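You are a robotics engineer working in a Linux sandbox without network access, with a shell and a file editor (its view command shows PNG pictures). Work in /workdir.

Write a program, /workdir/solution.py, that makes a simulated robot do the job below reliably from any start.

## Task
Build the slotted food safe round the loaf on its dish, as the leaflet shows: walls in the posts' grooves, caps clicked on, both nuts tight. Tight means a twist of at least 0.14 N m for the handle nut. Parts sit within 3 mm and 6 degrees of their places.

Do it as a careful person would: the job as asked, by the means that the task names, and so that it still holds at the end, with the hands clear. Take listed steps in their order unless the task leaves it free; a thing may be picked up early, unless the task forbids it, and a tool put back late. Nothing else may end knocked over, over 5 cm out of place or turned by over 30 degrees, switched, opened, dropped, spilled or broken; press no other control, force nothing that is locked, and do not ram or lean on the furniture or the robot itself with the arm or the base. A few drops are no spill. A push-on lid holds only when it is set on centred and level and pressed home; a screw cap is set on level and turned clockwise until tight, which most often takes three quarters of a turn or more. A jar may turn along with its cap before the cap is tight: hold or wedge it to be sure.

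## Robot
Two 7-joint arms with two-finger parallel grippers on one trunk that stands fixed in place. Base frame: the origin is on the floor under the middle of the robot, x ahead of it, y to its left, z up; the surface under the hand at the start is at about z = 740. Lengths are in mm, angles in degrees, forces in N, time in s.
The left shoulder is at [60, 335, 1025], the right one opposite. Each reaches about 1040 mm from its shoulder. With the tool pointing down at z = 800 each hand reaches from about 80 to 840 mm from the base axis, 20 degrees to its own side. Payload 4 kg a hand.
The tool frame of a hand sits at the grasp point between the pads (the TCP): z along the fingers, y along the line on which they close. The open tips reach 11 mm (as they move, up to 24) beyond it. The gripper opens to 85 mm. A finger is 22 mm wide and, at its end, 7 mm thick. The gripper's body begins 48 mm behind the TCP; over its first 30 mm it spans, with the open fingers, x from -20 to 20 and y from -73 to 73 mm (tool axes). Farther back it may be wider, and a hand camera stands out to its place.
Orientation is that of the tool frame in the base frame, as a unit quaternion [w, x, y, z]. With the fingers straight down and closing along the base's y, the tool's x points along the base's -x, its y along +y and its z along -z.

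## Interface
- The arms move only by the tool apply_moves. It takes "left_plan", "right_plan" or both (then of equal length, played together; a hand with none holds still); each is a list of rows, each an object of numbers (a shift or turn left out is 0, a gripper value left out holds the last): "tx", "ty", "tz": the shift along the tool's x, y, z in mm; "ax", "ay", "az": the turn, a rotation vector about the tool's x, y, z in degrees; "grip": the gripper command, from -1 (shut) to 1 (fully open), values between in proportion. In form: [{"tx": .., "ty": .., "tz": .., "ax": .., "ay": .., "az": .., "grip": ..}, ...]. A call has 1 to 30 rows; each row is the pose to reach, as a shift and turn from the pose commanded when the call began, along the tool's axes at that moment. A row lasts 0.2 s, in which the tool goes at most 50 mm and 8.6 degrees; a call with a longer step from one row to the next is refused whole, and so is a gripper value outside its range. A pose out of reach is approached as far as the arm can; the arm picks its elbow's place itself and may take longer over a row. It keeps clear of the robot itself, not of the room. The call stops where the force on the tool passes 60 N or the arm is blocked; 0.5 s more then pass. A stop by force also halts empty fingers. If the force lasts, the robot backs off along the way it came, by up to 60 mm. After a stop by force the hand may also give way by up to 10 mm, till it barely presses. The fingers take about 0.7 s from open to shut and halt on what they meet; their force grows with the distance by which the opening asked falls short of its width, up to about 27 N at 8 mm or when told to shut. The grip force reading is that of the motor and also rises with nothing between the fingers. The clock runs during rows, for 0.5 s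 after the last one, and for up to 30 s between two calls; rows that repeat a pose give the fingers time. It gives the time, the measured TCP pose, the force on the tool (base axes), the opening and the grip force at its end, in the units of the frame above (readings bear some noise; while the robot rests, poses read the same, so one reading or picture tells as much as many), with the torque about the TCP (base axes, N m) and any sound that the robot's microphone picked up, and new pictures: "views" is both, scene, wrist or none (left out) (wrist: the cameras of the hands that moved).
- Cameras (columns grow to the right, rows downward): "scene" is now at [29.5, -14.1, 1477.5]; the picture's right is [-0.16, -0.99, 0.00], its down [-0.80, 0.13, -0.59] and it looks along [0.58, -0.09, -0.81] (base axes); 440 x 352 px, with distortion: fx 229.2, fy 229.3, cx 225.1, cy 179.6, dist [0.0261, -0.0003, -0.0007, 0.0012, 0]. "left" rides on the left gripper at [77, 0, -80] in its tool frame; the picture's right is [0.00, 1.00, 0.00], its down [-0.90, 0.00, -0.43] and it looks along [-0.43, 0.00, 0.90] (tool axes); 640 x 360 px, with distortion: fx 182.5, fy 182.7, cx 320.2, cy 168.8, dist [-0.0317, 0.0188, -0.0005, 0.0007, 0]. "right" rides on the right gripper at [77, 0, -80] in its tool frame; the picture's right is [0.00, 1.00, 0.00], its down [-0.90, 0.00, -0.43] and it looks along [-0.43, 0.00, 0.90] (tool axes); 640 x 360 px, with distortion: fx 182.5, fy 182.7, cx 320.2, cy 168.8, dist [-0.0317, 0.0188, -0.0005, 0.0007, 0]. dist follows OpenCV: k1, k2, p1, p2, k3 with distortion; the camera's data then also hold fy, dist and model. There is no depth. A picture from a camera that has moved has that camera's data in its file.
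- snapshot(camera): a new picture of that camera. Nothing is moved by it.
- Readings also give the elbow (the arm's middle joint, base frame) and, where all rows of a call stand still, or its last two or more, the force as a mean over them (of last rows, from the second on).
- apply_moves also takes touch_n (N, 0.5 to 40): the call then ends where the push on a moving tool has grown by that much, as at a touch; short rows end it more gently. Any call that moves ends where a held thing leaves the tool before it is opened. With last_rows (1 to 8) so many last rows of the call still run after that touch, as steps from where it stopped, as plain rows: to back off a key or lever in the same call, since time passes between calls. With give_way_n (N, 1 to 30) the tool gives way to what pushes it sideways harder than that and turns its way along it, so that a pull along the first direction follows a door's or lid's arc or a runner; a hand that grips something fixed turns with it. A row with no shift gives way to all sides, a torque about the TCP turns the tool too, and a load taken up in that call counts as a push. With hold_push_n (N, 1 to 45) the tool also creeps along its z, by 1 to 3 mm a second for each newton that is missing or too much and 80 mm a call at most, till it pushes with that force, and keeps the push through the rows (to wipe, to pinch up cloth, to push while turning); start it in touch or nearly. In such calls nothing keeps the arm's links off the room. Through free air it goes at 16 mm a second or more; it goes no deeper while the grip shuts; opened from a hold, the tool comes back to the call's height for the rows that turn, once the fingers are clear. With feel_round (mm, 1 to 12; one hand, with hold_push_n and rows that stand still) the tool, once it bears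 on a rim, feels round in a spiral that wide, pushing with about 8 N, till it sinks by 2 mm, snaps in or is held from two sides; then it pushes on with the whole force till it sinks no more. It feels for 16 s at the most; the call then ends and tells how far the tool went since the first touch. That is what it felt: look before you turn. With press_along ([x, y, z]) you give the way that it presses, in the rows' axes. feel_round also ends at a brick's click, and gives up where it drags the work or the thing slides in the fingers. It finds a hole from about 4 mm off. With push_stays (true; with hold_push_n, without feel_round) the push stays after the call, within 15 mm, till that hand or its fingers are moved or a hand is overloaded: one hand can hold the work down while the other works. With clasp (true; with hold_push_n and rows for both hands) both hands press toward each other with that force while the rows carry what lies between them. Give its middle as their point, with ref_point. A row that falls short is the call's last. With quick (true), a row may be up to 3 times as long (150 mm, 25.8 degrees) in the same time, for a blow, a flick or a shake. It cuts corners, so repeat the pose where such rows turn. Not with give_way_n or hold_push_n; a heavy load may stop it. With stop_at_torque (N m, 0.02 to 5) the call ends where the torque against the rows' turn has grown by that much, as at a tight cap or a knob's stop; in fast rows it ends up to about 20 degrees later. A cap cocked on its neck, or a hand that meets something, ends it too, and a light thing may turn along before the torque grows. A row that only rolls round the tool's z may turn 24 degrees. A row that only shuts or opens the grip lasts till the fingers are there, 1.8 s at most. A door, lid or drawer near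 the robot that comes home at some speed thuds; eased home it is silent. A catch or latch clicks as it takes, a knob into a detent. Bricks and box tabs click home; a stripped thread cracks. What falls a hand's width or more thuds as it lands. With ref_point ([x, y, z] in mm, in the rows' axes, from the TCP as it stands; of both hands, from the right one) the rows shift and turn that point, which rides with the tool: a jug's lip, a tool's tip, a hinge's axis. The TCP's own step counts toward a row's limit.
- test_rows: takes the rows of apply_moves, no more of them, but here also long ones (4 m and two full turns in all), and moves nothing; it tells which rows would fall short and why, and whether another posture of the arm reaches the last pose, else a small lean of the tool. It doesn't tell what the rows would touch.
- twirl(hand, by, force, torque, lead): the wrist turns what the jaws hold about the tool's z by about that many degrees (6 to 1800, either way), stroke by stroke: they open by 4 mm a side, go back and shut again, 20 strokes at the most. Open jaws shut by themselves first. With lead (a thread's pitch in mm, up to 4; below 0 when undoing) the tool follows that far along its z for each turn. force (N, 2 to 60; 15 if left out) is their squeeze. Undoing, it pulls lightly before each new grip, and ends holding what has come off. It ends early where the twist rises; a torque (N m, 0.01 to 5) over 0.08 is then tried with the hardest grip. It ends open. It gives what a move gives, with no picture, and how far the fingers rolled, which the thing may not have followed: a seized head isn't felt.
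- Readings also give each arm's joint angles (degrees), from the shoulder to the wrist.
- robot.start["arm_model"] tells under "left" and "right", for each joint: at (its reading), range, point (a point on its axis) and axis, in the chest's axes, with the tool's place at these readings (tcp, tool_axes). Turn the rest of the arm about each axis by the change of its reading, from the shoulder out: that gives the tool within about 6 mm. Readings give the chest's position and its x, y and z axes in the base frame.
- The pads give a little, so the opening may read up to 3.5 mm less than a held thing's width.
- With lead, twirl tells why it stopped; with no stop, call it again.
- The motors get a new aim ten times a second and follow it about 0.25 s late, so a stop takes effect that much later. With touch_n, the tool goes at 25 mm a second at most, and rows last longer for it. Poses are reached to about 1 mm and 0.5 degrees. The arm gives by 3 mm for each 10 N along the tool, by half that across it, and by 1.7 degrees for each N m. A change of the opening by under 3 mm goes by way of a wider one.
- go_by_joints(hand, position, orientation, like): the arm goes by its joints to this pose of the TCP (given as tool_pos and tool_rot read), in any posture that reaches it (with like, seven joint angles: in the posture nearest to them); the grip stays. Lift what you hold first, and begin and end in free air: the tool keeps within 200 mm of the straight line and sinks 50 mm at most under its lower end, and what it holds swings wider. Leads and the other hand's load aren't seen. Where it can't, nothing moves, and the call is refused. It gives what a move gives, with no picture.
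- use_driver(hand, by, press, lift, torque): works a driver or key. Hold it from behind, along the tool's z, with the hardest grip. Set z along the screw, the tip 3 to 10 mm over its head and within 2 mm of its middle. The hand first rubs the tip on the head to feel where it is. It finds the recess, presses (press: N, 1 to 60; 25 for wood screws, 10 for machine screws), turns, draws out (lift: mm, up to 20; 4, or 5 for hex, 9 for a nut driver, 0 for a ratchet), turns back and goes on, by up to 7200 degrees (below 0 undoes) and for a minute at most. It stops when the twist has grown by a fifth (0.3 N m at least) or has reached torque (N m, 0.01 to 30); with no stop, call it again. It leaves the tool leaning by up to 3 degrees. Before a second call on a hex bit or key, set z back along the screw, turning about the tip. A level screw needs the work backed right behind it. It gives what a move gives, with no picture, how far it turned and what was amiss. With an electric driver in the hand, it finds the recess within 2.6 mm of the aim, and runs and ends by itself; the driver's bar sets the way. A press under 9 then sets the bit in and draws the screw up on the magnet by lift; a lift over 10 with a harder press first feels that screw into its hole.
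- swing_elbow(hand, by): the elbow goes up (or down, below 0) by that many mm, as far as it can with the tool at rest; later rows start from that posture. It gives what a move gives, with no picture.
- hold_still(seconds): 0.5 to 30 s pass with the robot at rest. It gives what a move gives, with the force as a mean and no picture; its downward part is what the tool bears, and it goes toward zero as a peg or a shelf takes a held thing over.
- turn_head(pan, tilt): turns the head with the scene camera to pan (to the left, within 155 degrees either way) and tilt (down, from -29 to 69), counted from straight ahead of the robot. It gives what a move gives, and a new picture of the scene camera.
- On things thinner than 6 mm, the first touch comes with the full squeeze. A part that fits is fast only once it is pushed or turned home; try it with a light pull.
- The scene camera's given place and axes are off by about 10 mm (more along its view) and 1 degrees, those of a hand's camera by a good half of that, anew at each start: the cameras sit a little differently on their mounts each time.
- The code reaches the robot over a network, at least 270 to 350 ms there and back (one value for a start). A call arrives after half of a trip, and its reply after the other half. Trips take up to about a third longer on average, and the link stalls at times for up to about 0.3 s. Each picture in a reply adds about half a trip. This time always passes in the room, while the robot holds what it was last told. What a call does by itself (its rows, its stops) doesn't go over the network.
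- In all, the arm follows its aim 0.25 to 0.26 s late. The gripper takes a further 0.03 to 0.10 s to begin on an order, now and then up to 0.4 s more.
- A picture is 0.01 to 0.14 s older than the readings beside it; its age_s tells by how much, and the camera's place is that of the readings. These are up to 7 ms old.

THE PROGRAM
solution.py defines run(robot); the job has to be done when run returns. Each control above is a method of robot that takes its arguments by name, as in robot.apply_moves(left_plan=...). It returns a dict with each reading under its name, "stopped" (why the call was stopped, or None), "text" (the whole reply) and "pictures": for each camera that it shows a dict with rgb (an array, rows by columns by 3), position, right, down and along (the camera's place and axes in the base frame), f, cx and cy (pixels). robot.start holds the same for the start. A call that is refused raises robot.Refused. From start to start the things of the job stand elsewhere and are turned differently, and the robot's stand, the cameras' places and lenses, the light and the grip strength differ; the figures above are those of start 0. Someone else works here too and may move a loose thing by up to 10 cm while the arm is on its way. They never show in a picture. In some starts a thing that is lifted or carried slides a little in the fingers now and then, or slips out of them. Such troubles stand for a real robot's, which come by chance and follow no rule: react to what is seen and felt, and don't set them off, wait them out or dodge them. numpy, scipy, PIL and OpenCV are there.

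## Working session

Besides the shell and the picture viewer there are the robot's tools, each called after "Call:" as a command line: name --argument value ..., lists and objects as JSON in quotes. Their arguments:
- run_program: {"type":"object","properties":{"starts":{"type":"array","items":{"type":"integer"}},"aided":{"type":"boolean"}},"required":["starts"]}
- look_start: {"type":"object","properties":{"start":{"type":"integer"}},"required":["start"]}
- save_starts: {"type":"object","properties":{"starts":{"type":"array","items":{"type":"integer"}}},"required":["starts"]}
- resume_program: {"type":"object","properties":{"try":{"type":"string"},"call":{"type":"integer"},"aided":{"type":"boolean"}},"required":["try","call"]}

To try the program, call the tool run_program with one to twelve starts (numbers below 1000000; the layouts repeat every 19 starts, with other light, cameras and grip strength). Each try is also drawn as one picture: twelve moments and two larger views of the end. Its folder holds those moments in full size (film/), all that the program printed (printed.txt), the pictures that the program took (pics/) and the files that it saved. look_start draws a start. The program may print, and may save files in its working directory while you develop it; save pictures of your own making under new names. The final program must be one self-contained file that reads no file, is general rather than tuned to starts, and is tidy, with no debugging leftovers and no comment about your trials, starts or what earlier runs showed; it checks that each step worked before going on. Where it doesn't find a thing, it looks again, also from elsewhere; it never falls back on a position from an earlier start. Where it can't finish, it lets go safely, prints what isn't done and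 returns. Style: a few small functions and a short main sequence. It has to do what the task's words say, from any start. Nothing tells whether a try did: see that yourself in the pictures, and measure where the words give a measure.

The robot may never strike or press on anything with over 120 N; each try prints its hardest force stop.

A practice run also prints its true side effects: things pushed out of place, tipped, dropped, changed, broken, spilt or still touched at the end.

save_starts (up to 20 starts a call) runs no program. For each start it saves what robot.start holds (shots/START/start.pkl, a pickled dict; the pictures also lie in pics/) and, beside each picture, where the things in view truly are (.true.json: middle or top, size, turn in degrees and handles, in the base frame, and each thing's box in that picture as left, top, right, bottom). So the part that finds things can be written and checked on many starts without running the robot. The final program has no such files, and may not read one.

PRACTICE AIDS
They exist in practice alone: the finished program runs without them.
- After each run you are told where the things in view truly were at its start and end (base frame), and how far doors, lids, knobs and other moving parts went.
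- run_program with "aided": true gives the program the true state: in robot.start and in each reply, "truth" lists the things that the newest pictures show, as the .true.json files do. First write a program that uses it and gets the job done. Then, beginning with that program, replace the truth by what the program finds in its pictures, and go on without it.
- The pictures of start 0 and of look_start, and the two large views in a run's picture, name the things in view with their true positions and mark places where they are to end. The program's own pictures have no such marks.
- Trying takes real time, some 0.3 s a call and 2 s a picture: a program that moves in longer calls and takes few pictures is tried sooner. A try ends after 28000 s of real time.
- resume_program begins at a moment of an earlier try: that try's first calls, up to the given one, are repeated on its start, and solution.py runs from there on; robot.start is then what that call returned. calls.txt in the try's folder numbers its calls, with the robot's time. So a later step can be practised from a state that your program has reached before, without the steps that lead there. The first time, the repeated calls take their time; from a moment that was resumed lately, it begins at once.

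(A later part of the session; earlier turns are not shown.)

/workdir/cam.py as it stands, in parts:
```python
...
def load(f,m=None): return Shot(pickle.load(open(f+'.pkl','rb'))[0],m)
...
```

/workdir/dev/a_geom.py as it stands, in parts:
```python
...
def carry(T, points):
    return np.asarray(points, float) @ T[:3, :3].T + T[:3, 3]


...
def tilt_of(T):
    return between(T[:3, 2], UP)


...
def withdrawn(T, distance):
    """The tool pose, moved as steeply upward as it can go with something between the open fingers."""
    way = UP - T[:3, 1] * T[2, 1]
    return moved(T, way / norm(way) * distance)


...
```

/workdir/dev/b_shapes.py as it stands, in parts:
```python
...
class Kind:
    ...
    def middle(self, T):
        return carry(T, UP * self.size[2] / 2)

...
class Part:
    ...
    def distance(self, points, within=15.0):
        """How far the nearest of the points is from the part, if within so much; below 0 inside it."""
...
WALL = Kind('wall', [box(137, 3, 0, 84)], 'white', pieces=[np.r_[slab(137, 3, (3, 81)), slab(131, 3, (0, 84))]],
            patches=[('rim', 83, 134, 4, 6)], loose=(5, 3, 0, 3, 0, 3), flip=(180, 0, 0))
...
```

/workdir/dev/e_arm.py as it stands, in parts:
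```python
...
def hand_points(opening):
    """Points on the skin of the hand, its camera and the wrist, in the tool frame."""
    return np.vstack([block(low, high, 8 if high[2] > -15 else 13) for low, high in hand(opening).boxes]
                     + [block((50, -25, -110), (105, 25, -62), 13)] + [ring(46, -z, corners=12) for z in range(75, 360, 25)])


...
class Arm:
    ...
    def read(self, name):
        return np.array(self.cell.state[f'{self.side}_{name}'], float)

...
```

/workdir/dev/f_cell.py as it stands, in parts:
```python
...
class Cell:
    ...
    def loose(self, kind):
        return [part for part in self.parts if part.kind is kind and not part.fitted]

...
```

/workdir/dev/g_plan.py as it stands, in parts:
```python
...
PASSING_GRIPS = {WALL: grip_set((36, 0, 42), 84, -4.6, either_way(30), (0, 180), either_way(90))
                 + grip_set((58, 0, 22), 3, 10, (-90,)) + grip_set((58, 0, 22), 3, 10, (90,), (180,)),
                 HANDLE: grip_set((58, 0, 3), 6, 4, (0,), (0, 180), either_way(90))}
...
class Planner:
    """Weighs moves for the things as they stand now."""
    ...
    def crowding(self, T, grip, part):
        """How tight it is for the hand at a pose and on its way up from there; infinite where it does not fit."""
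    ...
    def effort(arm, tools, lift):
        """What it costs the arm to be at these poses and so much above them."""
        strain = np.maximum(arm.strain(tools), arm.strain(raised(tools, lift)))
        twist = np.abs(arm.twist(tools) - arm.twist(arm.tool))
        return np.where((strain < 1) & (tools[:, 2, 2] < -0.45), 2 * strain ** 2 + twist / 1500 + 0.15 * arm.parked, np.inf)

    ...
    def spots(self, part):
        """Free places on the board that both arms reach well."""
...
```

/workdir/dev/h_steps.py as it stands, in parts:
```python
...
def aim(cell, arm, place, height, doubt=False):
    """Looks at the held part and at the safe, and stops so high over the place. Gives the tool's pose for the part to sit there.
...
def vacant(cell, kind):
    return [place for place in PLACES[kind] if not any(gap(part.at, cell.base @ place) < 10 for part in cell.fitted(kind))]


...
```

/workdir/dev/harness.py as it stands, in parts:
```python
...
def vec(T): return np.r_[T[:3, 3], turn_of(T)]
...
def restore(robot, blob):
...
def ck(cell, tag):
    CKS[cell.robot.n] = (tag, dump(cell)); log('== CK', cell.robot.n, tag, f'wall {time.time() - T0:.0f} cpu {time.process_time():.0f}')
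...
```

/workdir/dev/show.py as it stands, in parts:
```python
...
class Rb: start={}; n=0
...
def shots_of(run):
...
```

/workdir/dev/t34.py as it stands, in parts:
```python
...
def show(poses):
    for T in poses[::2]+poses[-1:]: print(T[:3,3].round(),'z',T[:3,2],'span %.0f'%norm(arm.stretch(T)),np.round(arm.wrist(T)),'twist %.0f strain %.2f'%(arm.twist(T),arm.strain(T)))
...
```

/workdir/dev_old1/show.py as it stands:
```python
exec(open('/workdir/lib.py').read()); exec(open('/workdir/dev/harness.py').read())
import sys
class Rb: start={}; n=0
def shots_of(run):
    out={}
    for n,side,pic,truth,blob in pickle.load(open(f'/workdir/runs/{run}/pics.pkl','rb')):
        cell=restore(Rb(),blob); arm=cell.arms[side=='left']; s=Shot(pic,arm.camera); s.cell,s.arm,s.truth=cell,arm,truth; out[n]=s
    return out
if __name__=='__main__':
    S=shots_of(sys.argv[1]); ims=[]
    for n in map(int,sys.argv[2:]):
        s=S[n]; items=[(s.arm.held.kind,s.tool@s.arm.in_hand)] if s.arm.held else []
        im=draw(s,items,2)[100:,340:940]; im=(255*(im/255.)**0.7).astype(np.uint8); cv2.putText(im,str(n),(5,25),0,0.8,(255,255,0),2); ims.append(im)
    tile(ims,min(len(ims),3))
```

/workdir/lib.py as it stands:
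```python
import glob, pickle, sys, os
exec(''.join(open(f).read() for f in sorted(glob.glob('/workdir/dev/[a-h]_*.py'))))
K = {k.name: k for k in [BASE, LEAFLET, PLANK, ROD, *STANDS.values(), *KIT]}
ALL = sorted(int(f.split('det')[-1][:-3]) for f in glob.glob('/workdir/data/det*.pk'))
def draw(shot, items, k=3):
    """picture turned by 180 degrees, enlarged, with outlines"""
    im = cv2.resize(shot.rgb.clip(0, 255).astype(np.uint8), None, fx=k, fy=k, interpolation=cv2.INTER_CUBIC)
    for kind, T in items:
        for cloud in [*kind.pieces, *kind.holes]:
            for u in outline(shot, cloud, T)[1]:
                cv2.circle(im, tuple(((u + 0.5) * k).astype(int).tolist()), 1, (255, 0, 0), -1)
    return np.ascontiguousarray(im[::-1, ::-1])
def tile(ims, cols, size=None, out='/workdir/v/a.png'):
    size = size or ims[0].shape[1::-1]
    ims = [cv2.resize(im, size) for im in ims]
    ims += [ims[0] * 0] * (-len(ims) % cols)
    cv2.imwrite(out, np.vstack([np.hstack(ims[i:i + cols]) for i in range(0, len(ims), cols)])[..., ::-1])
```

View /workdir/v/a.png

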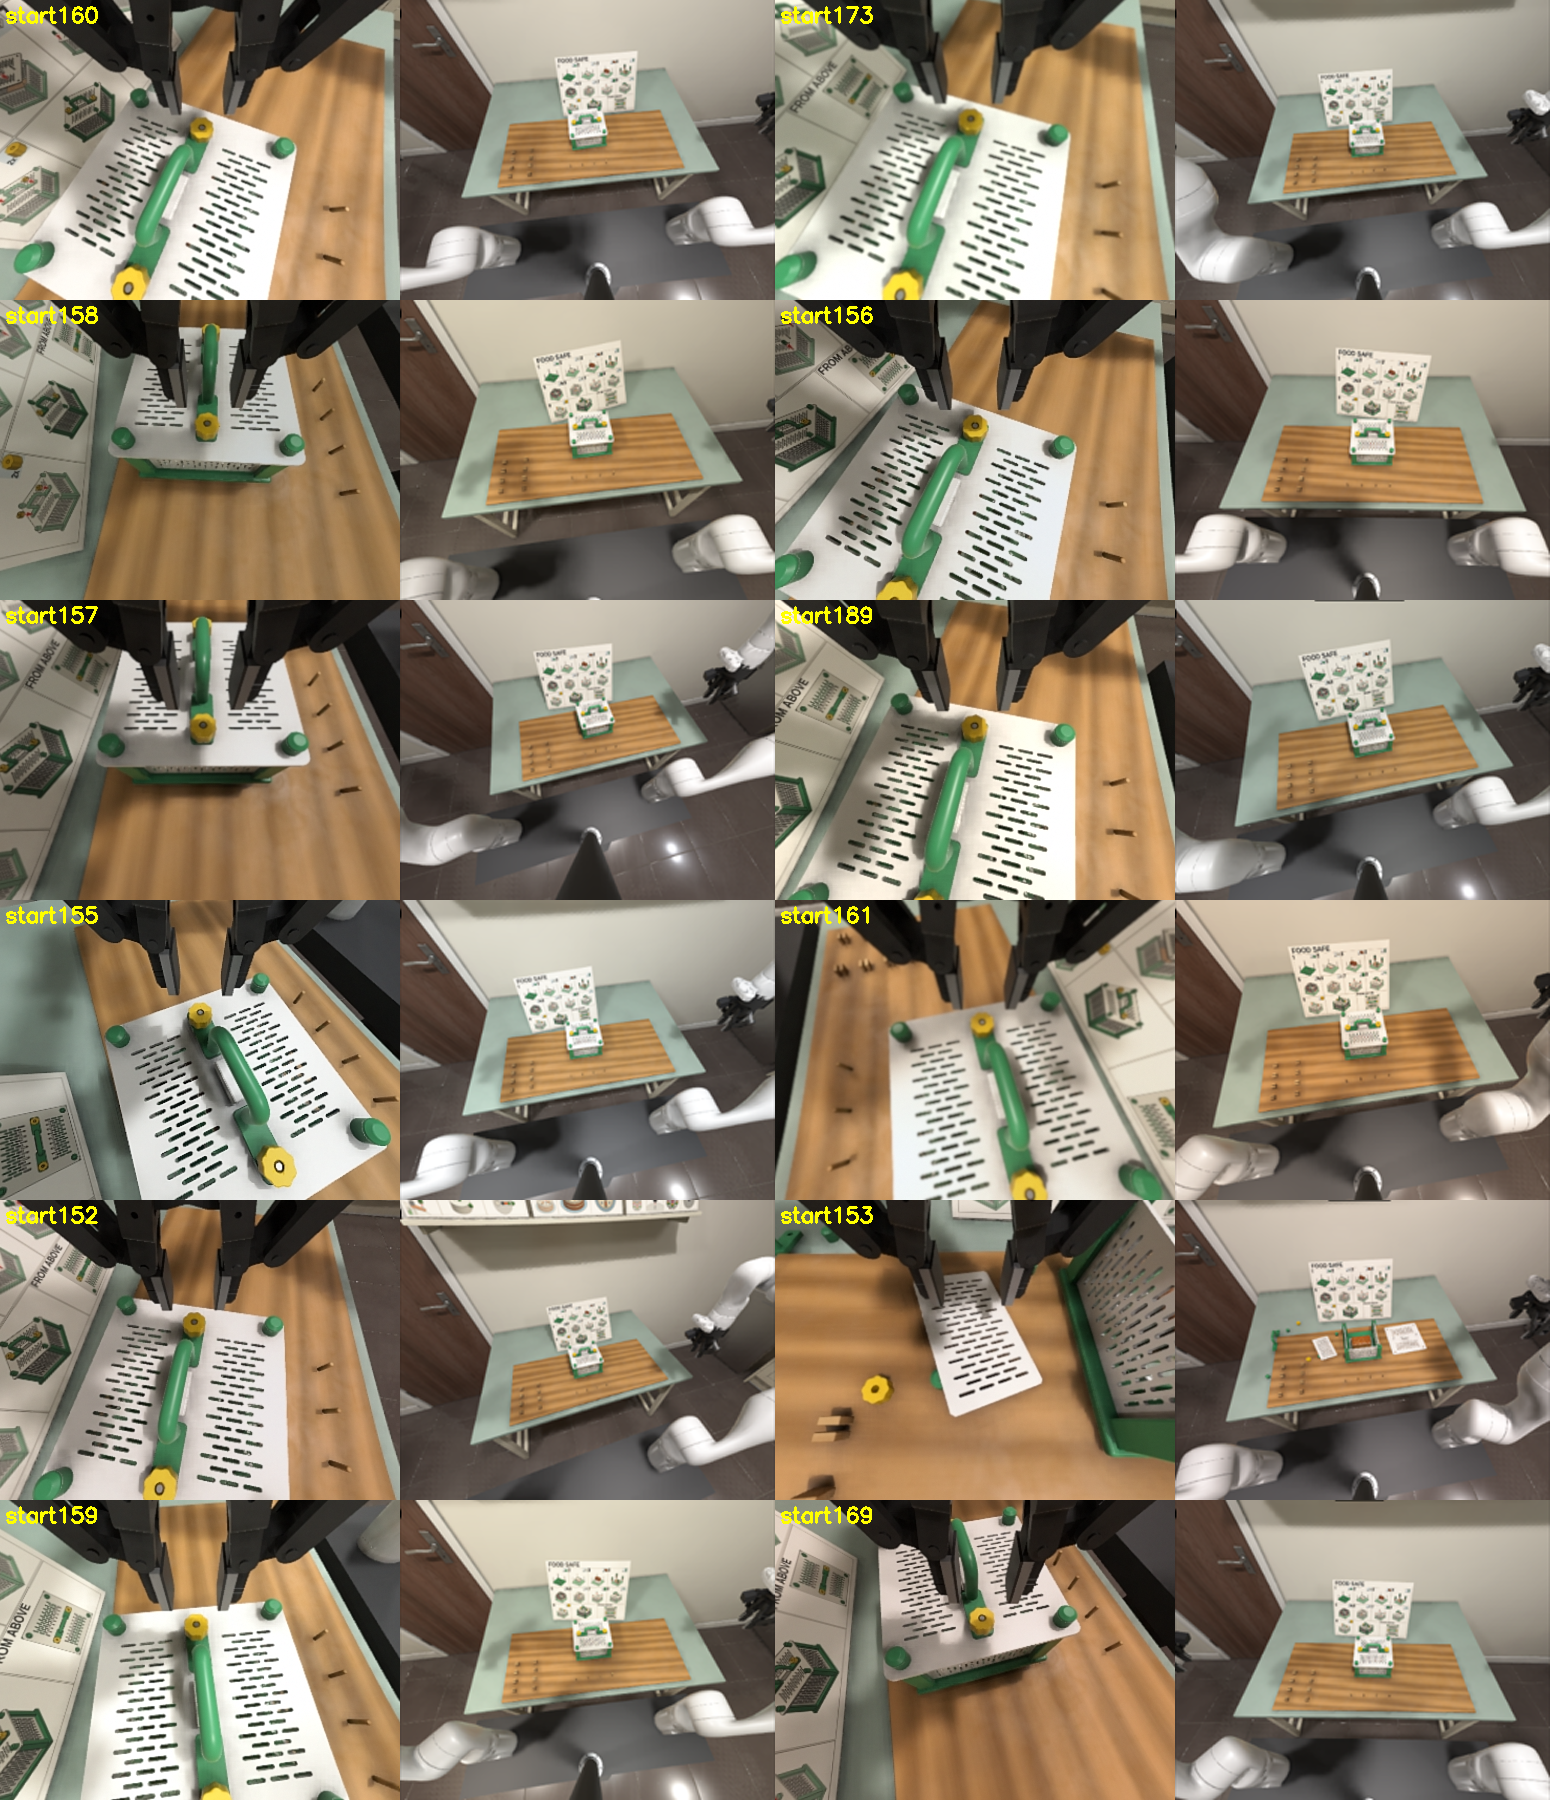

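```bash
cd /workdir && for s in 160 173 161 153 157; do echo "=== $s"; grep -B7 -A0 -E '^!!.*(slipped|through)' runs/042_start$s/log.txt | cut -c1-260 | sed -e 's/  */ /g'; grep -E '^DISCOVER|^HAND_OVER' runs/042_start$s/log.txt; done
```

```text
=== 160
 fit wall share 0.92 62 shift [-1.4 1.4 0. ] turn [-0. 1.2 -0. ] at [366.8 321. 750.1] yaw 90.04
TAKE wall left 0.50 grip 0.40 [366.8 321. 750.1] tilt 2.59 lean 20.15 -> [75. 0. 12. 0. 0. 90.] lean 20.00
#174 t396 apply l 6 [372.4 316.2 877.4] F [-1.1 -0.6 0.3] M [ 0.01 -0.02 0.03] op 15.90 0.10 e [-0.5 -0.9 -1.1] 0.2
#175 t400 apply l 11 {'touch_n': 6} [370.4 317.6 833.4] F [ 0.3 0.1 -0.1] M [-0.05 0.02 -0.02] op 15.90 0.10 e [-0.5 0.5 -0.2] 0.2
#176 t401 apply l 1 [370.3 317.3 833.1] F [-0.1 -0.3 -0.2] M [ 0.02 -0.02 -0.02] op 2.70 19.60 e [-0.6 0.2 -0.5] 0.3
#177 t402 apply l 3 [370.1 317.3 837.8] F [-0.6 -0.2 -0.5] M [0.02 0. 0.01] op 2.70 19.00 e [-0.8 0.2 -0.8] 0.3
#178 t404 apply l 3 [370.1 317. 873.1] F [-0.4 -1. 0.6] M [0.01 0.02 0.02] op 0.00 19.30 e [-0.8 -0.1 -0.5] 0.3
!! TROUBLE in take the wall slipped out of the fingers
DISCOVER wall 3 cpu 4 [369.3 319.8 792. ] tilt 3.64 yaw 90.15
DISCOVER cap 3 cpu 0 [728.1 129.1 748. ] tilt 0.00 yaw 47.06
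=== 173
 fit wall share 0.97 106 shift [-1.6 1. 0. ] turn [-0. 1.5 0.1] at [457.3 270.4 750.1] yaw 90.17
TAKE wall left 0.03 grip 0.00 [457.3 270.4 750.1] tilt 2.61 lean 2.61 -> [ -0. -75. 12. 0. 0. 180.] lean 0.00
#152 t350 apply l 5 [463.6 270.5 879.7] F [1.7 0. 0. ] M [ 0.01 -0.01 -0.01] op 16.00 0.10 e [ 0.3 -0.2 0.6] 0.2
#153 t353 apply l 11 {'touch_n': 6} [460.5 271.1 834.1] F [ 0.8 -0.8 0. ] M [0.01 0. 0.02] op 16.00 0.10 e [-0.8 0.4 -0. ] 0.0
#154 t354 apply l 1 [460.3 271.1 834.1] F [ 1.1 0.1 -0.2] M [ 0.01 -0.05 0.01] op 2.90 30.50 e [-1. 0.4 -0. ] 0.0
#155 t356 apply l 3 [460.9 271.1 839.8] F [ 0.3 -0.8 -0.2] M [-0.01 -0.01 0. ] op 2.90 29.60 e [-0.4 0.4 0.7] 0.1
#156 t357 apply l 3 [461.5 270.3 875.4] F [-0.1 -0.2 -0.1] M [-0.04 0. -0.02] op 0.00 28.20 e [ 0.2 -0.4 1.3] 0.0
!! TROUBLE in take the wall slipped out of the fingers
--
#304 t730 apply l 10 [377.4 110.2 825.2] F [-0.6 -0.3 0.4] M [ 0.02 -0.01 -0.04] op 29.50 0.10 e [-0.2 0.1 -0.1] 0.2
#305 look left
 tumbled cap share 0.93 69 mid [371.1 113.3 759. ] was [375.9 116.5 759.6] tilt 85.34 yaw 54.29
TAKE cap right 6.76 grip 1.95 [367. 106.5 758. ] tilt 85.34 lean 27.34 -> STOP [-157. -122. 0. -0. -0. -119.] lean 58.00
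#306 t740 apply l 22 [ 329.3 598.9 1029.9] F [ 0.9 -0.5 -0.1] M [ 0.01 -0.01 0. ] op 29.50 0.00 e [-0.8 -1.6 -0.1] 0.2
#307 t745 apply r 28 [ 371.2 75.8 1029.5] F [ 0.1 0. -0.5] M [-0.02 -0.01 0.01] op 30.20 0.10 e [0. 0. 0.] 0.0 JOINTS [ 51. 51. -12. 36. 11. 118. 9.] model [ 3. 118. 192.] short True
#308 t747 apply r 14 [ 372.1 77.9 1028.8] F [-0.3 -0.1 0.2] M [-0.03 0. 0. ] op 30.20 0.10 e [0. 0. 0.] 0.0 JOINTS [ 55. 51. 4. 36. 0. 118. 14.] model [ 3. 118. 192.] short True
!! TROUBLE in take the right hand did not get through: None
DISCOVER wall 3 cpu 4 [460.5 270.  792. ] tilt 3.84 yaw 90.13
=== 161
TAKE wall left 0.27 grip 0.20 [402.2 270.2 750.1] tilt 2.85 lean 10.39 -> [ 0. -75. 12. 0. 0. 180.] lean 10.00
#137 t323 apply l 5 [409. 267.7 876. ] F [-0.5 0.4 0.7] M [-0.03 0. 0.04] op 15.90 0.00 e [ 0.7 -0.8 -2.9] 0.3
#138 t324 go_by l [408.1 268.3 878.9] F [-0.8 0.4 -1.2] M [-0.01 -0.01 -0.03] op 15.90 0.00 
#139 t327 apply l 10 {'touch_n': 6} [406.6 269.6 835.2] F [-0.4 -0.1 0.6] M [-0.01 -0.01 -0.03] op 15.90 0.20 e [0.6 1.1 1.3] 0.3
#140 t328 apply l 1 [406.4 269.7 835.3] F [-1. 0.2 0.4] M [-0.01 0.1 -0.03] op 2.70 30.50 e [0.4 1.2 1.4] 0.3
#141 t330 apply l 3 [406.5 269.6 839.5] F [ 0.4 0.2 -0.8] M [-0.03 0.03 -0.03] op 2.70 31.00 e [0.5 1.1 0.6] 0.3
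#142 t331 apply l 3 [407.2 268.9 873.7] F [-0.4 -0.2 -0.2] M [-0.03 0.01 -0.03] op 0.10 27.80 e [ 1.2 0.4 -0.2] 0.2
!! TROUBLE in take the wall slipped out of the fingers
--
#210 t505 apply l 9 [409.8 268.9 876. ] F [0.7 0.8 0.3] M [0. 0.01 0.02] op 16.10 0.10 e [-1.4 -1.8 -3. ] 0.2
#211 t506 go_by l [411.3 270.7 879.2] F [0.5 0.2 0.3] M [-0.01 -0.01 0.01] op 16.10 0.00 
#212 t509 apply l 12 {'touch_n': 6} [407. 270.7 833.7] F [-0.3 0.4 0.1] M [-0.01 -0.01 -0.02] op 16.10 0.10 e [-0.8 -0.1 -0.4] 0.2
#213 t511 apply l 1 [407.2 270.6 833.9] F [-0.2 -0.6 0. ] M [ 0.01 -0.02 0.05] op 3.10 30.20 e [-0.6 -0.2 -0.2] 0.2
#214 t512 apply l 3 [407.3 270.7 839. ] F [0.4 0.3 0.4] M [-0.01 0. 0.02] op 3.10 30.90 e [-0.5 -0.1 -0.1] 0.2
#215 t513 apply l 3 [408.4 269.9 873.9] F [ 0.1 -0.7 -0.8] M [ 0.04 -0.02 0.03] op 3.10 30.60 e [ 0.6 -0.9 -0.2] 0.1
#216 t518 apply l 28 [404.1 131.8 981.8] F [ 0.4 -0.2 -0.3] M [ 0.01 -0.01 0. ] op 0.00 29.30 stopped in row 17 (left hand): the held thing left the tool; the commanded pose is now the measured one heard=thud e [0. 0. 0.] 0.0
!! TROUBLE in put the wall slipped out of the fingers
DISCOVER wall 3 cpu 4 [405.4 270.6 792. ] tilt 2.59 yaw 90.23
DISCOVER wall 3 cpu 4 [424.6 150.1 754.4] tilt 90.00 yaw 41.29
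HAND_OVER [424.  28. 959.  44.  -3.  32.]
=== 153
TAKE wall right 0.21 grip 0.20 [318.5 268.9 750.1] tilt 2.13 lean 10.21 -> [ 0. 75. 12. 0. 0. 0.] lean 10.00
#173 t422 apply r 5 [324.1 267.2 878.3] F [-0.5 -0.1 0.8] M [ 0.02 -0.04 -0.01] op 16.00 0.00 e [ 0.9 -0.3 -0.6] 0.6
#174 t424 go_by r [322.8 267.4 878.7] F [-0.7 -0.1 0.5] M [0.06 0.01 0.04] op 16.00 0.10 
#175 t427 apply r 12 {'touch_n': 6} [321. 267.4 834. ] F [-0.6 -0.3 -0.1] M [-0.01 0.02 -0.06] op 16.00 0.00 e [-0.5 -0.1 0. ] 0.1
#176 t428 apply r 1 [320.5 267.5 834.3] F [-0.4 0. 0.1] M [0.02 0.03 0.05] op 2.50 35.30 e [-1. 0. 0.3] 0.2
#177 t430 apply r 3 [320.5 267.1 839.5] F [-0.3 -0.1 -0.5] M [-0.02 0.04 0.02] op 2.50 35.50 e [-1. -0.4 0.5] 0.1
#178 t431 apply r 3 [319.8 267.4 874.2] F [-1.1 0.2 0.2] M [ 0.02 -0.03 -0.01] op 0.20 32.80 e [-1.7 -0.1 0.2] 0.1
!! TROUBLE in take the wall slipped out of the fingers
--
TAKE wall left 0.50 grip 0.40 [314.4 271.3 750.2] tilt 6.23 lean 20.89 -> [ 0. 75. 12. 0. 0. -0.] lean 20.00
#210 t516 apply l 6 [327.3 267.7 878.1] F [-0.5 0. -0.3] M [0. 0.03 0.02] op 15.90 0.10 e [-1.4 0.2 0.1] 0.2
#211 t520 apply l 11 {'touch_n': 6} [322.6 268.5 833.2] F [-0.2 0.9 0.7] M [ 0.01 0.04 -0.01] op 15.90 0.10 e [-1.2 1. -0. ] 0.1
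#212 t521 apply l 1 [323.8 268.4 833.3] F [ 3. 0.1 -0.2] M [ 0.04 -0.18 0.01] op 3.10 35.40 e [0. 0.9 0.1] 0.4
#213 t522 apply l 3 [324. 267.3 838.9] F [ 2.2 1. -0.4] M [ 0.02 -0.19 0.05] op 3.10 35.60 e [ 0.2 -0.2 0.7] 0.3
#214 t524 apply l 3 [323.4 267.1 872.8] F [ 0.4 0.1 -0.7] M [ 0.01 0.02 -0.03] op 2.70 35.80 e [-0.4 -0.4 -0.4] 0.2
#215 t530 apply l 27 [515.7 29.3 979.5] F [-1. 0.1 0.4] M [ 0.04 -0.07 0.02] op 0.00 32.60 stopped in row 24 (left hand): the held thing left the tool; the commanded pose is now the measured one heard=thud e [0. 0. 0.] 0.0
!! TROUBLE in put the wall slipped out of the fingers
DISCOVER wall 3 cpu 5 [319.9 270.2 792. ] tilt 4.90 yaw 90.02
DISCOVER wall 3 cpu 4 [536.7 118.8 760.1] tilt 78.47 yaw 19.61
=== 157
TAKE post right 0.52 grip 0.20 [ 337. -243.5 750. ] tilt 0.00 lean 10.00 -> [ 75. 75. 12. 0. 0. 180.] lean 10.00
#138 t336 apply r 6 [ 337.6 -244.4 873.3] F [-0.3 -0.1 -0.1] M [-0.01 -0.01 0.04] op 32.50 0.00 e [-1.1 -0.6 -0.7] 0.2
#139 t339 apply r 11 {'touch_n': 6} [ 337.5 -243.9 828.9] F [-0.2 0. 0.2] M [-0.02 -0.01 -0.01] op 32.50 0.10 e [-1.2 -0.1 -0.1] 0.2
#140 t341 apply r 1 [ 337.8 -243.8 829.2] F [-0.4 -0.6 1.4] M [0.03 0.01 0.01] op 20.10 43.90 e [-0.9 -0. 0.2] 0.1
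#141 t342 apply r 3 [ 337.4 -244. 833.2] F [-1. 0. 0.2] M [-0.03 0. 0. ] op 20.10 43.30 e [-1.3 -0.2 -0.8] 0.2
#142 t344 apply r 3 [ 339.1 -244.1 869.6] F [-0.7 -0.2 0.6] M [0. 0. 0.01] op 20.10 44.00 e [ 0.4 -0.3 0.6] 0.1
#143 t347 apply r 19 [ 470.9 -243.4 976.1] F [ 0.3 0.1 -0.7] M [0.02 0.01 0. ] op 0.00 35.60 stopped in row 12 (right hand): the held thing left the tool; the commanded pose is now the measured one heard=thud e [0. 0. 0.] 0.0
!! TROUBLE in put the post slipped out of the fingers
--
#391 t939 apply l 8 [244.3 -78.2 812.3] F [ 0.1 -0.4 0.2] M [-0.01 0. 0. ] op 33.30 0.10 e [ 0.3 -0. 0. ] 0.2
#392 t942 apply l 11 {'touch_n': 6} [244.1 -78.2 767.8] F [0.9 0.2 0.3] M [ 0.02 -0.02 0.01] op 33.30 0.10 e [ 0.1 -0. 0.5] 0.2
#393 t944 apply l 1 [244.1 -78.3 767.8] F [0.1 0.5 0.1] M [ 0.02 0.04 -0.06] op 20.20 43.90 e [ 0.1 -0.1 0.5] 0.2
#394 t945 apply l 3 [243.9 -78.6 772.1] F [ 0.4 -0.8 0. ] M [-0.01 0. 0. ] op 20.20 44.30 e [-0.1 -0.4 -0.2] 0.2
#395 t947 apply l 3 [244.5 -78.4 806.7] F [ 0.4 -0.2 0. ] M [-0.03 0.03 -0.02] op 20.20 43.90 e [ 0.5 -0.2 -0.6] 0.2
SET_DOWN [542.2 30.6 750. ]
#396 t951 apply l 24 [491.7 20.9 848.3] F [ 2.3 2.3 -2.6] M [-0.28 0.16 -0.04] op 0.20 33.40 stopped in row 18 (left hand): the held thing left the tool; the commanded pose is now the measured one e [0. 0. 0.] 0.0
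!! TROUBLE in set_down the nut slipped out of the fingers
DISCOVER post 3 cpu 5 nothing
DISCOVER post 15 cpu 11 [ 352.2 -205.6  760. ] tilt 90.00 yaw -25.42
DISCOVER post 3 cpu 8 [502.5  49.8 792.5] tilt 0.00 yaw 60.04
DISCOVER nut 3 cpu 0 [413.1  15.8 756. ] tilt 0.00 yaw 152.38
```

```bash
cd /workdir && cat > dev/t54.py <<'EOF'
exec(open('/workdir/dev/show.py').read().split("if __name__")[0])
run='042_start153'; S=shots_of(run); cks=pickle.load(open(f'/workdir/runs/{run}/ck.pkl','rb')); print({n:t for n,(t,b) in cks.items()})
r=Rb(); r.start=pickle.load(open('/workdir/shots/1/start.pkl','rb'))
cell=restore(r,cks[max(cks)][1])
for arm in cell.arms:
    cell.state={**cell.state, arm.side+'_tool_pos':arm.aim[:3,3], arm.side+'_tool_rot':np.roll(Rotation.from_matrix(arm.aim[:3,:3]).as_quat(),1)}
part=cell.loose(WALL)[0]; print(vec(part.at), WALL.middle(part.at), tilt_of(part.at)); print(carry(part.at,[(x,0,z) for x in (-68,68) for z in (0,84)]))
P=Planner(cell); place=vacant(cell,WALL)[0]
print('spots',P.spots(part))
for g in PASSING_GRIPS[WALL]:
    for T in part.at@WALL.twins:
        tool=T@g.tool
        if tool[2,2]<-0.45:
            cloud = np.concatenate([carry(withdrawn(tool, height), hand_points(round(g.gape))) for height in (0, 12, 25, 45)])
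            print(g.width,tool[:3,3].round(),'lean',round(180-tilt_of(tool)),[float(P.effort(a,tool[None],45)[0].round(1)) for a in cell.arms],P.crowding(tool,g,part),'low',cloud[:,2].min().round(1),[(p.kind.name,round(p.distance(cloud),1)) for p in cell.parts if p is not part and p.distance(cloud)<8])
ns=sorted(S)[-8:]
tile([draw(S[n],[(WALL,part.at)],2)[100:,200:1080] for n in ns[:4]],2)
EOF
OMP_NUM_THREADS=1 python3 dev/t54.py; sed -n '/#29[0-9] /,/#31[5-9] /p' runs/042_start173/log.txt | cut -c1-250 | sed -e 's/  */ /g' | head -40; tail -3 runs/042_start173/calls.txt | cut -c1-300
```

```text
{44: 'dish', 66: 'loaf', 70: 'centre', 85: 'post', 100: 'post', 118: 'post', 135: 'post', 153: 'wall', 168: 'wall', 207: 'wall', 275: 'end'}
[550.17  80.64 751.69 -77.01 -13.52  16.42] [536.31 119.29 760.53] 77.86220020907875
[[486.14  57.74 751.47]
 [458.42 135.04 769.13]
 [614.19 103.54 751.92]
 [586.48 180.84 769.58]]
spots [array([382.2 , 109.74, 750.  ]), array([ 322.27, -270.27,  750.  ]), array([602.19, 169.77, 750.  ]), array([582.18, 249.77, 750.  ]), array([ 322.28, -350.27,  750.  ]), array([ 322.29, -430.27,  750.  ])]
84 [496. 102. 774.] lean 32 [inf, 0.3] inf low 750.4 [('wall', np.float64(-1.4)), ('cap', np.float64(3.7))]
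84 [579. 131. 775.] lean 32 [inf, inf] inf low 750.7 []
84 [511. 107. 774.] lean 32 [inf, 0.3] inf low 750.5 [('cap', np.float64(4.0))]
84 [563. 126. 775.] lean 32 [inf, 0.3] inf low 750.7 []
84 [579. 131. 775.] lean 32 [inf, inf] inf low 750.7 []
84 [496. 102. 774.] lean 32 [inf, 0.3] inf low 750.4 [('wall', np.float64(-1.4)), ('cap', np.float64(3.7))]
84 [563. 126. 775.] lean 32 [inf, 0.3] inf low 750.7 []
84 [511. 107. 774.] lean 32 [inf, 0.3] inf low 750.5 [('cap', np.float64(4.0))]
84 [511. 107. 774.] lean 32 [inf, 0.3] inf low 750.5 [('cap', np.float64(4.0))]
84 [563. 126. 775.] lean 32 [inf, 0.3] inf low 750.7 []
84 [496. 102. 774.] lean 32 [inf, 0.3] inf low 750.4 [('wall', np.float64(-1.4)), ('cap', np.float64(3.7))]
84 [579. 131. 775.] lean 32 [inf, inf] inf low 750.7 []
84 [563. 126. 775.] lean 32 [inf, 0.3] inf low 750.7 []
84 [511. 107. 774.] lean 32 [inf, 0.3] inf low 750.5 [('cap', np.float64(4.0))]
84 [579. 131. 775.] lean 32 [inf, inf] inf low 750.7 []
84 [496. 102. 774.] lean 32 [inf, 0.3] inf low 750.4 [('wall', np.float64(-1.4)), ('cap', np.float64(3.7))]
#290 t698 apply l 6 [736.7 202.8 812.2] F [-0.6 -0.1 0.6] M [ 0.01 0. -0.01] op 30.70 0.10 e [-0.2 0.2 -0.6] 0.2
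#291 t701 apply l 10 {'touch_n': 6} [736.6 203. 766.9] F [ 0.2 -0.2 0. ] M [ 0. -0.01 -0.01] op 30.70 0.00 e [-0.3 0.4 -0.9] 0.2
#292 t702 apply l 1 [736.7 203. 767.1] F [-0.8 0.7 -0.1] M [-0.02 0.03 0. ] op 16.70 34.60 e [-0.2 0.4 -0.7] 0.2
#293 t704 apply l 3 [737.4 203. 772.2] F [-0.3 0. 0. ] M [ 0.03 -0.01 -0.03] op 16.70 34.70 e [ 0.5 0.4 -0.6] 0.2
#294 t705 apply l 3 [735.9 203.3 807.8] F [ 0.2 -0.4 -0.2] M [ 0.03 -0.01 0.02] op 16.70 34.50 e [-1. 0.7 0. ] 0.2
#295 t709 apply l 14 [499.3 12.7 903.3] F [-0.8 -0.6 0.4] M [ 0. -0.02 -0.05] op 16.70 34.40 e [ 1.1 -0.1 -0.8] 0.3
#296 look left
 fit cap share 0.81 31 shift [-0. -0.4 -0.5] turn [-0.1 0. 0. ] at [499.1 7.5 876.2] yaw -90.74
 fit cap share 0.81 31 shift [-0. -0.4 -0.5] turn [-0.1 0. 0. ] at [499.1 7.5 876.2] yaw -90.74
 fit roof share 0.92 215 shift [-0.3 0.1 -0. ] turn [0. 0. 0.2] at [571.5 -68.2 847. ] yaw -90.81
#297 t711 apply l 4 {'touch_n': 3} [498.2 13.1 894. ] F [ 0.5 0.1 -0.7] M [-0.02 0.01 -0.01] op 16.70 34.70 e [ 0.5 0.1 -0.5] 0.2
 off [0.53 0.07]
#298 t714 apply l 13 {'touch_n': 6} [497.2 12.7 879.8] F [-0.4 0.7 1.4] M [0.01 0.01 0.03] op 16.70 34.70 stopped in row 11 (left hand): TOUCH e [-0.5 -0.3 0. ] 0.2
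HEIGHT -0.18 off [-0.47 -0.33]
#299 t716 apply l 6 {'touch_n': np.float64(13.3)} [496.9 12.7 878.8] F [-2. 0.4 0.7] M [-0.01 -0.04 -0.04] op 16.70 35.30 stopped in row 6 (left hand): TOUCH heard=snap e [-0.8 -0.3 -0. ] 0.2
CLICK True
#300 t718 apply l 4 [497.9 13.6 924.4] F [-0.7 0.7 -0.4] M [0.02 0.02 0. ] op 29.50 0.10 e [0.2 0.6 0.6] 0.1
#301 look left
 fit roof share 0.71 237 shift [-0.3 -0.5 -0. ] turn [ 0. 0. -0.1] at [571.2 -68.7 847. ] yaw -90.89
 fit cap share 0.97 35 shift [-0.7 -0.1 0.1] turn [ 0. -0. -0.3] at [496.7 7.4 851.1] yaw -91.22
== CK 301 cap wall 1183 cpu 56
SIGHT cap left 4.25 [372.1 109.9 762. ]
#302 t726 apply l 13 [376.7 110.5 824.1] F [-0.4 0.1 0. ] M [ 0. -0.01 -0.02] op 29.50 0.00 e [-0.9 0.4 -1.2] 0.2
#303 look left
#304 t730 apply l 10 [377.4 110.2 825.2] F [-0.6 -0.3 0.4] M [ 0.02 -0.01 -0.04] op 29.50 0.10 e [-0.2 0.1 -0.1] 0.2
#305 look left
 tumbled cap share 0.93 69 mid [371.1 113.3 759. ] was [375.9 116.5 759.6] tilt 85.34 yaw 54.29
TAKE cap right 6.76 grip 1.95 [367. 106.5 758. ] tilt 85.34 lean 27.34 -> STOP [-157. -122. 0. -0. -0. -119.] lean 58.00
#306 t740 apply l 22 [ 329.3 598.9 1029.9] F [ 0.9 -0.5 -0.1] M [ 0.01 -0.01 0. ] op 29.50 0.00 e [-0.8 -1.6 -0.1] 0.2
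#307 t745 apply r 28 [ 371.2 75.8 1029.5] F [ 0.1 0. -0.5] M [-0.02 -0.01 0.01] op 30.20 0.10 e [0. 0. 0.] 0.0 JOINTS [ 51. 51. -12. 36. 11. 118. 9.] model [ 3. 118. 192.] short True
#308 t747 apply r 14 [ 372.1 77.9 1028.8] F [-0.3 -0.1 0.2] M [-0.03 0. 0. ] op 30.20 0.10 e [0. 0. 0.] 0.0 JOINTS [ 55. 51. 4. 36. 0. 118. 14.] model [ 3. 118. 192.] short True
!! TROUBLE in take the right hand did not get through: None
LET_GO
#309 t748 apply r 5 [ 371.9 78.1 1030.9] F [ 0.7 0.6 -0.7] M [ 0. -0.03 0.02] op 35.70 0.10 e [0. 0. 0.] 0.0 JOINTS [ 55. 51. 4. 36. 0. 118. 14.] model [ 3. 119. 192.] short True
#310 t752 apply r 12 [570.5 -68.2 980.6] F [0.7 0.4 0.4] M [-0.02 0. -0.02] op 84.80 0.00 e [-0.4 0.2 0.7] 0.1
#311 look right
#312 t756 apply r 10 [571.1 -67.9 980. ] F [ 0.1 -0.2 1.1] M [0.03 0.06 0.03] op 84.80 0.20 e [0.2 0.5 0.1] 0.4
#313 look right
#314 t760 apply r 16 [570.8 -68.1 980.4] F [ 0.9 -0.1 -0.3] M [0. 0.03 0. ] op 84.80 0.00 e [-0.2 0.3 0.5] 0.4
#315 look right
490 1302.6 s apply_moves
491 1302.9 s snapshot
492 1308.1 s apply_moves
```

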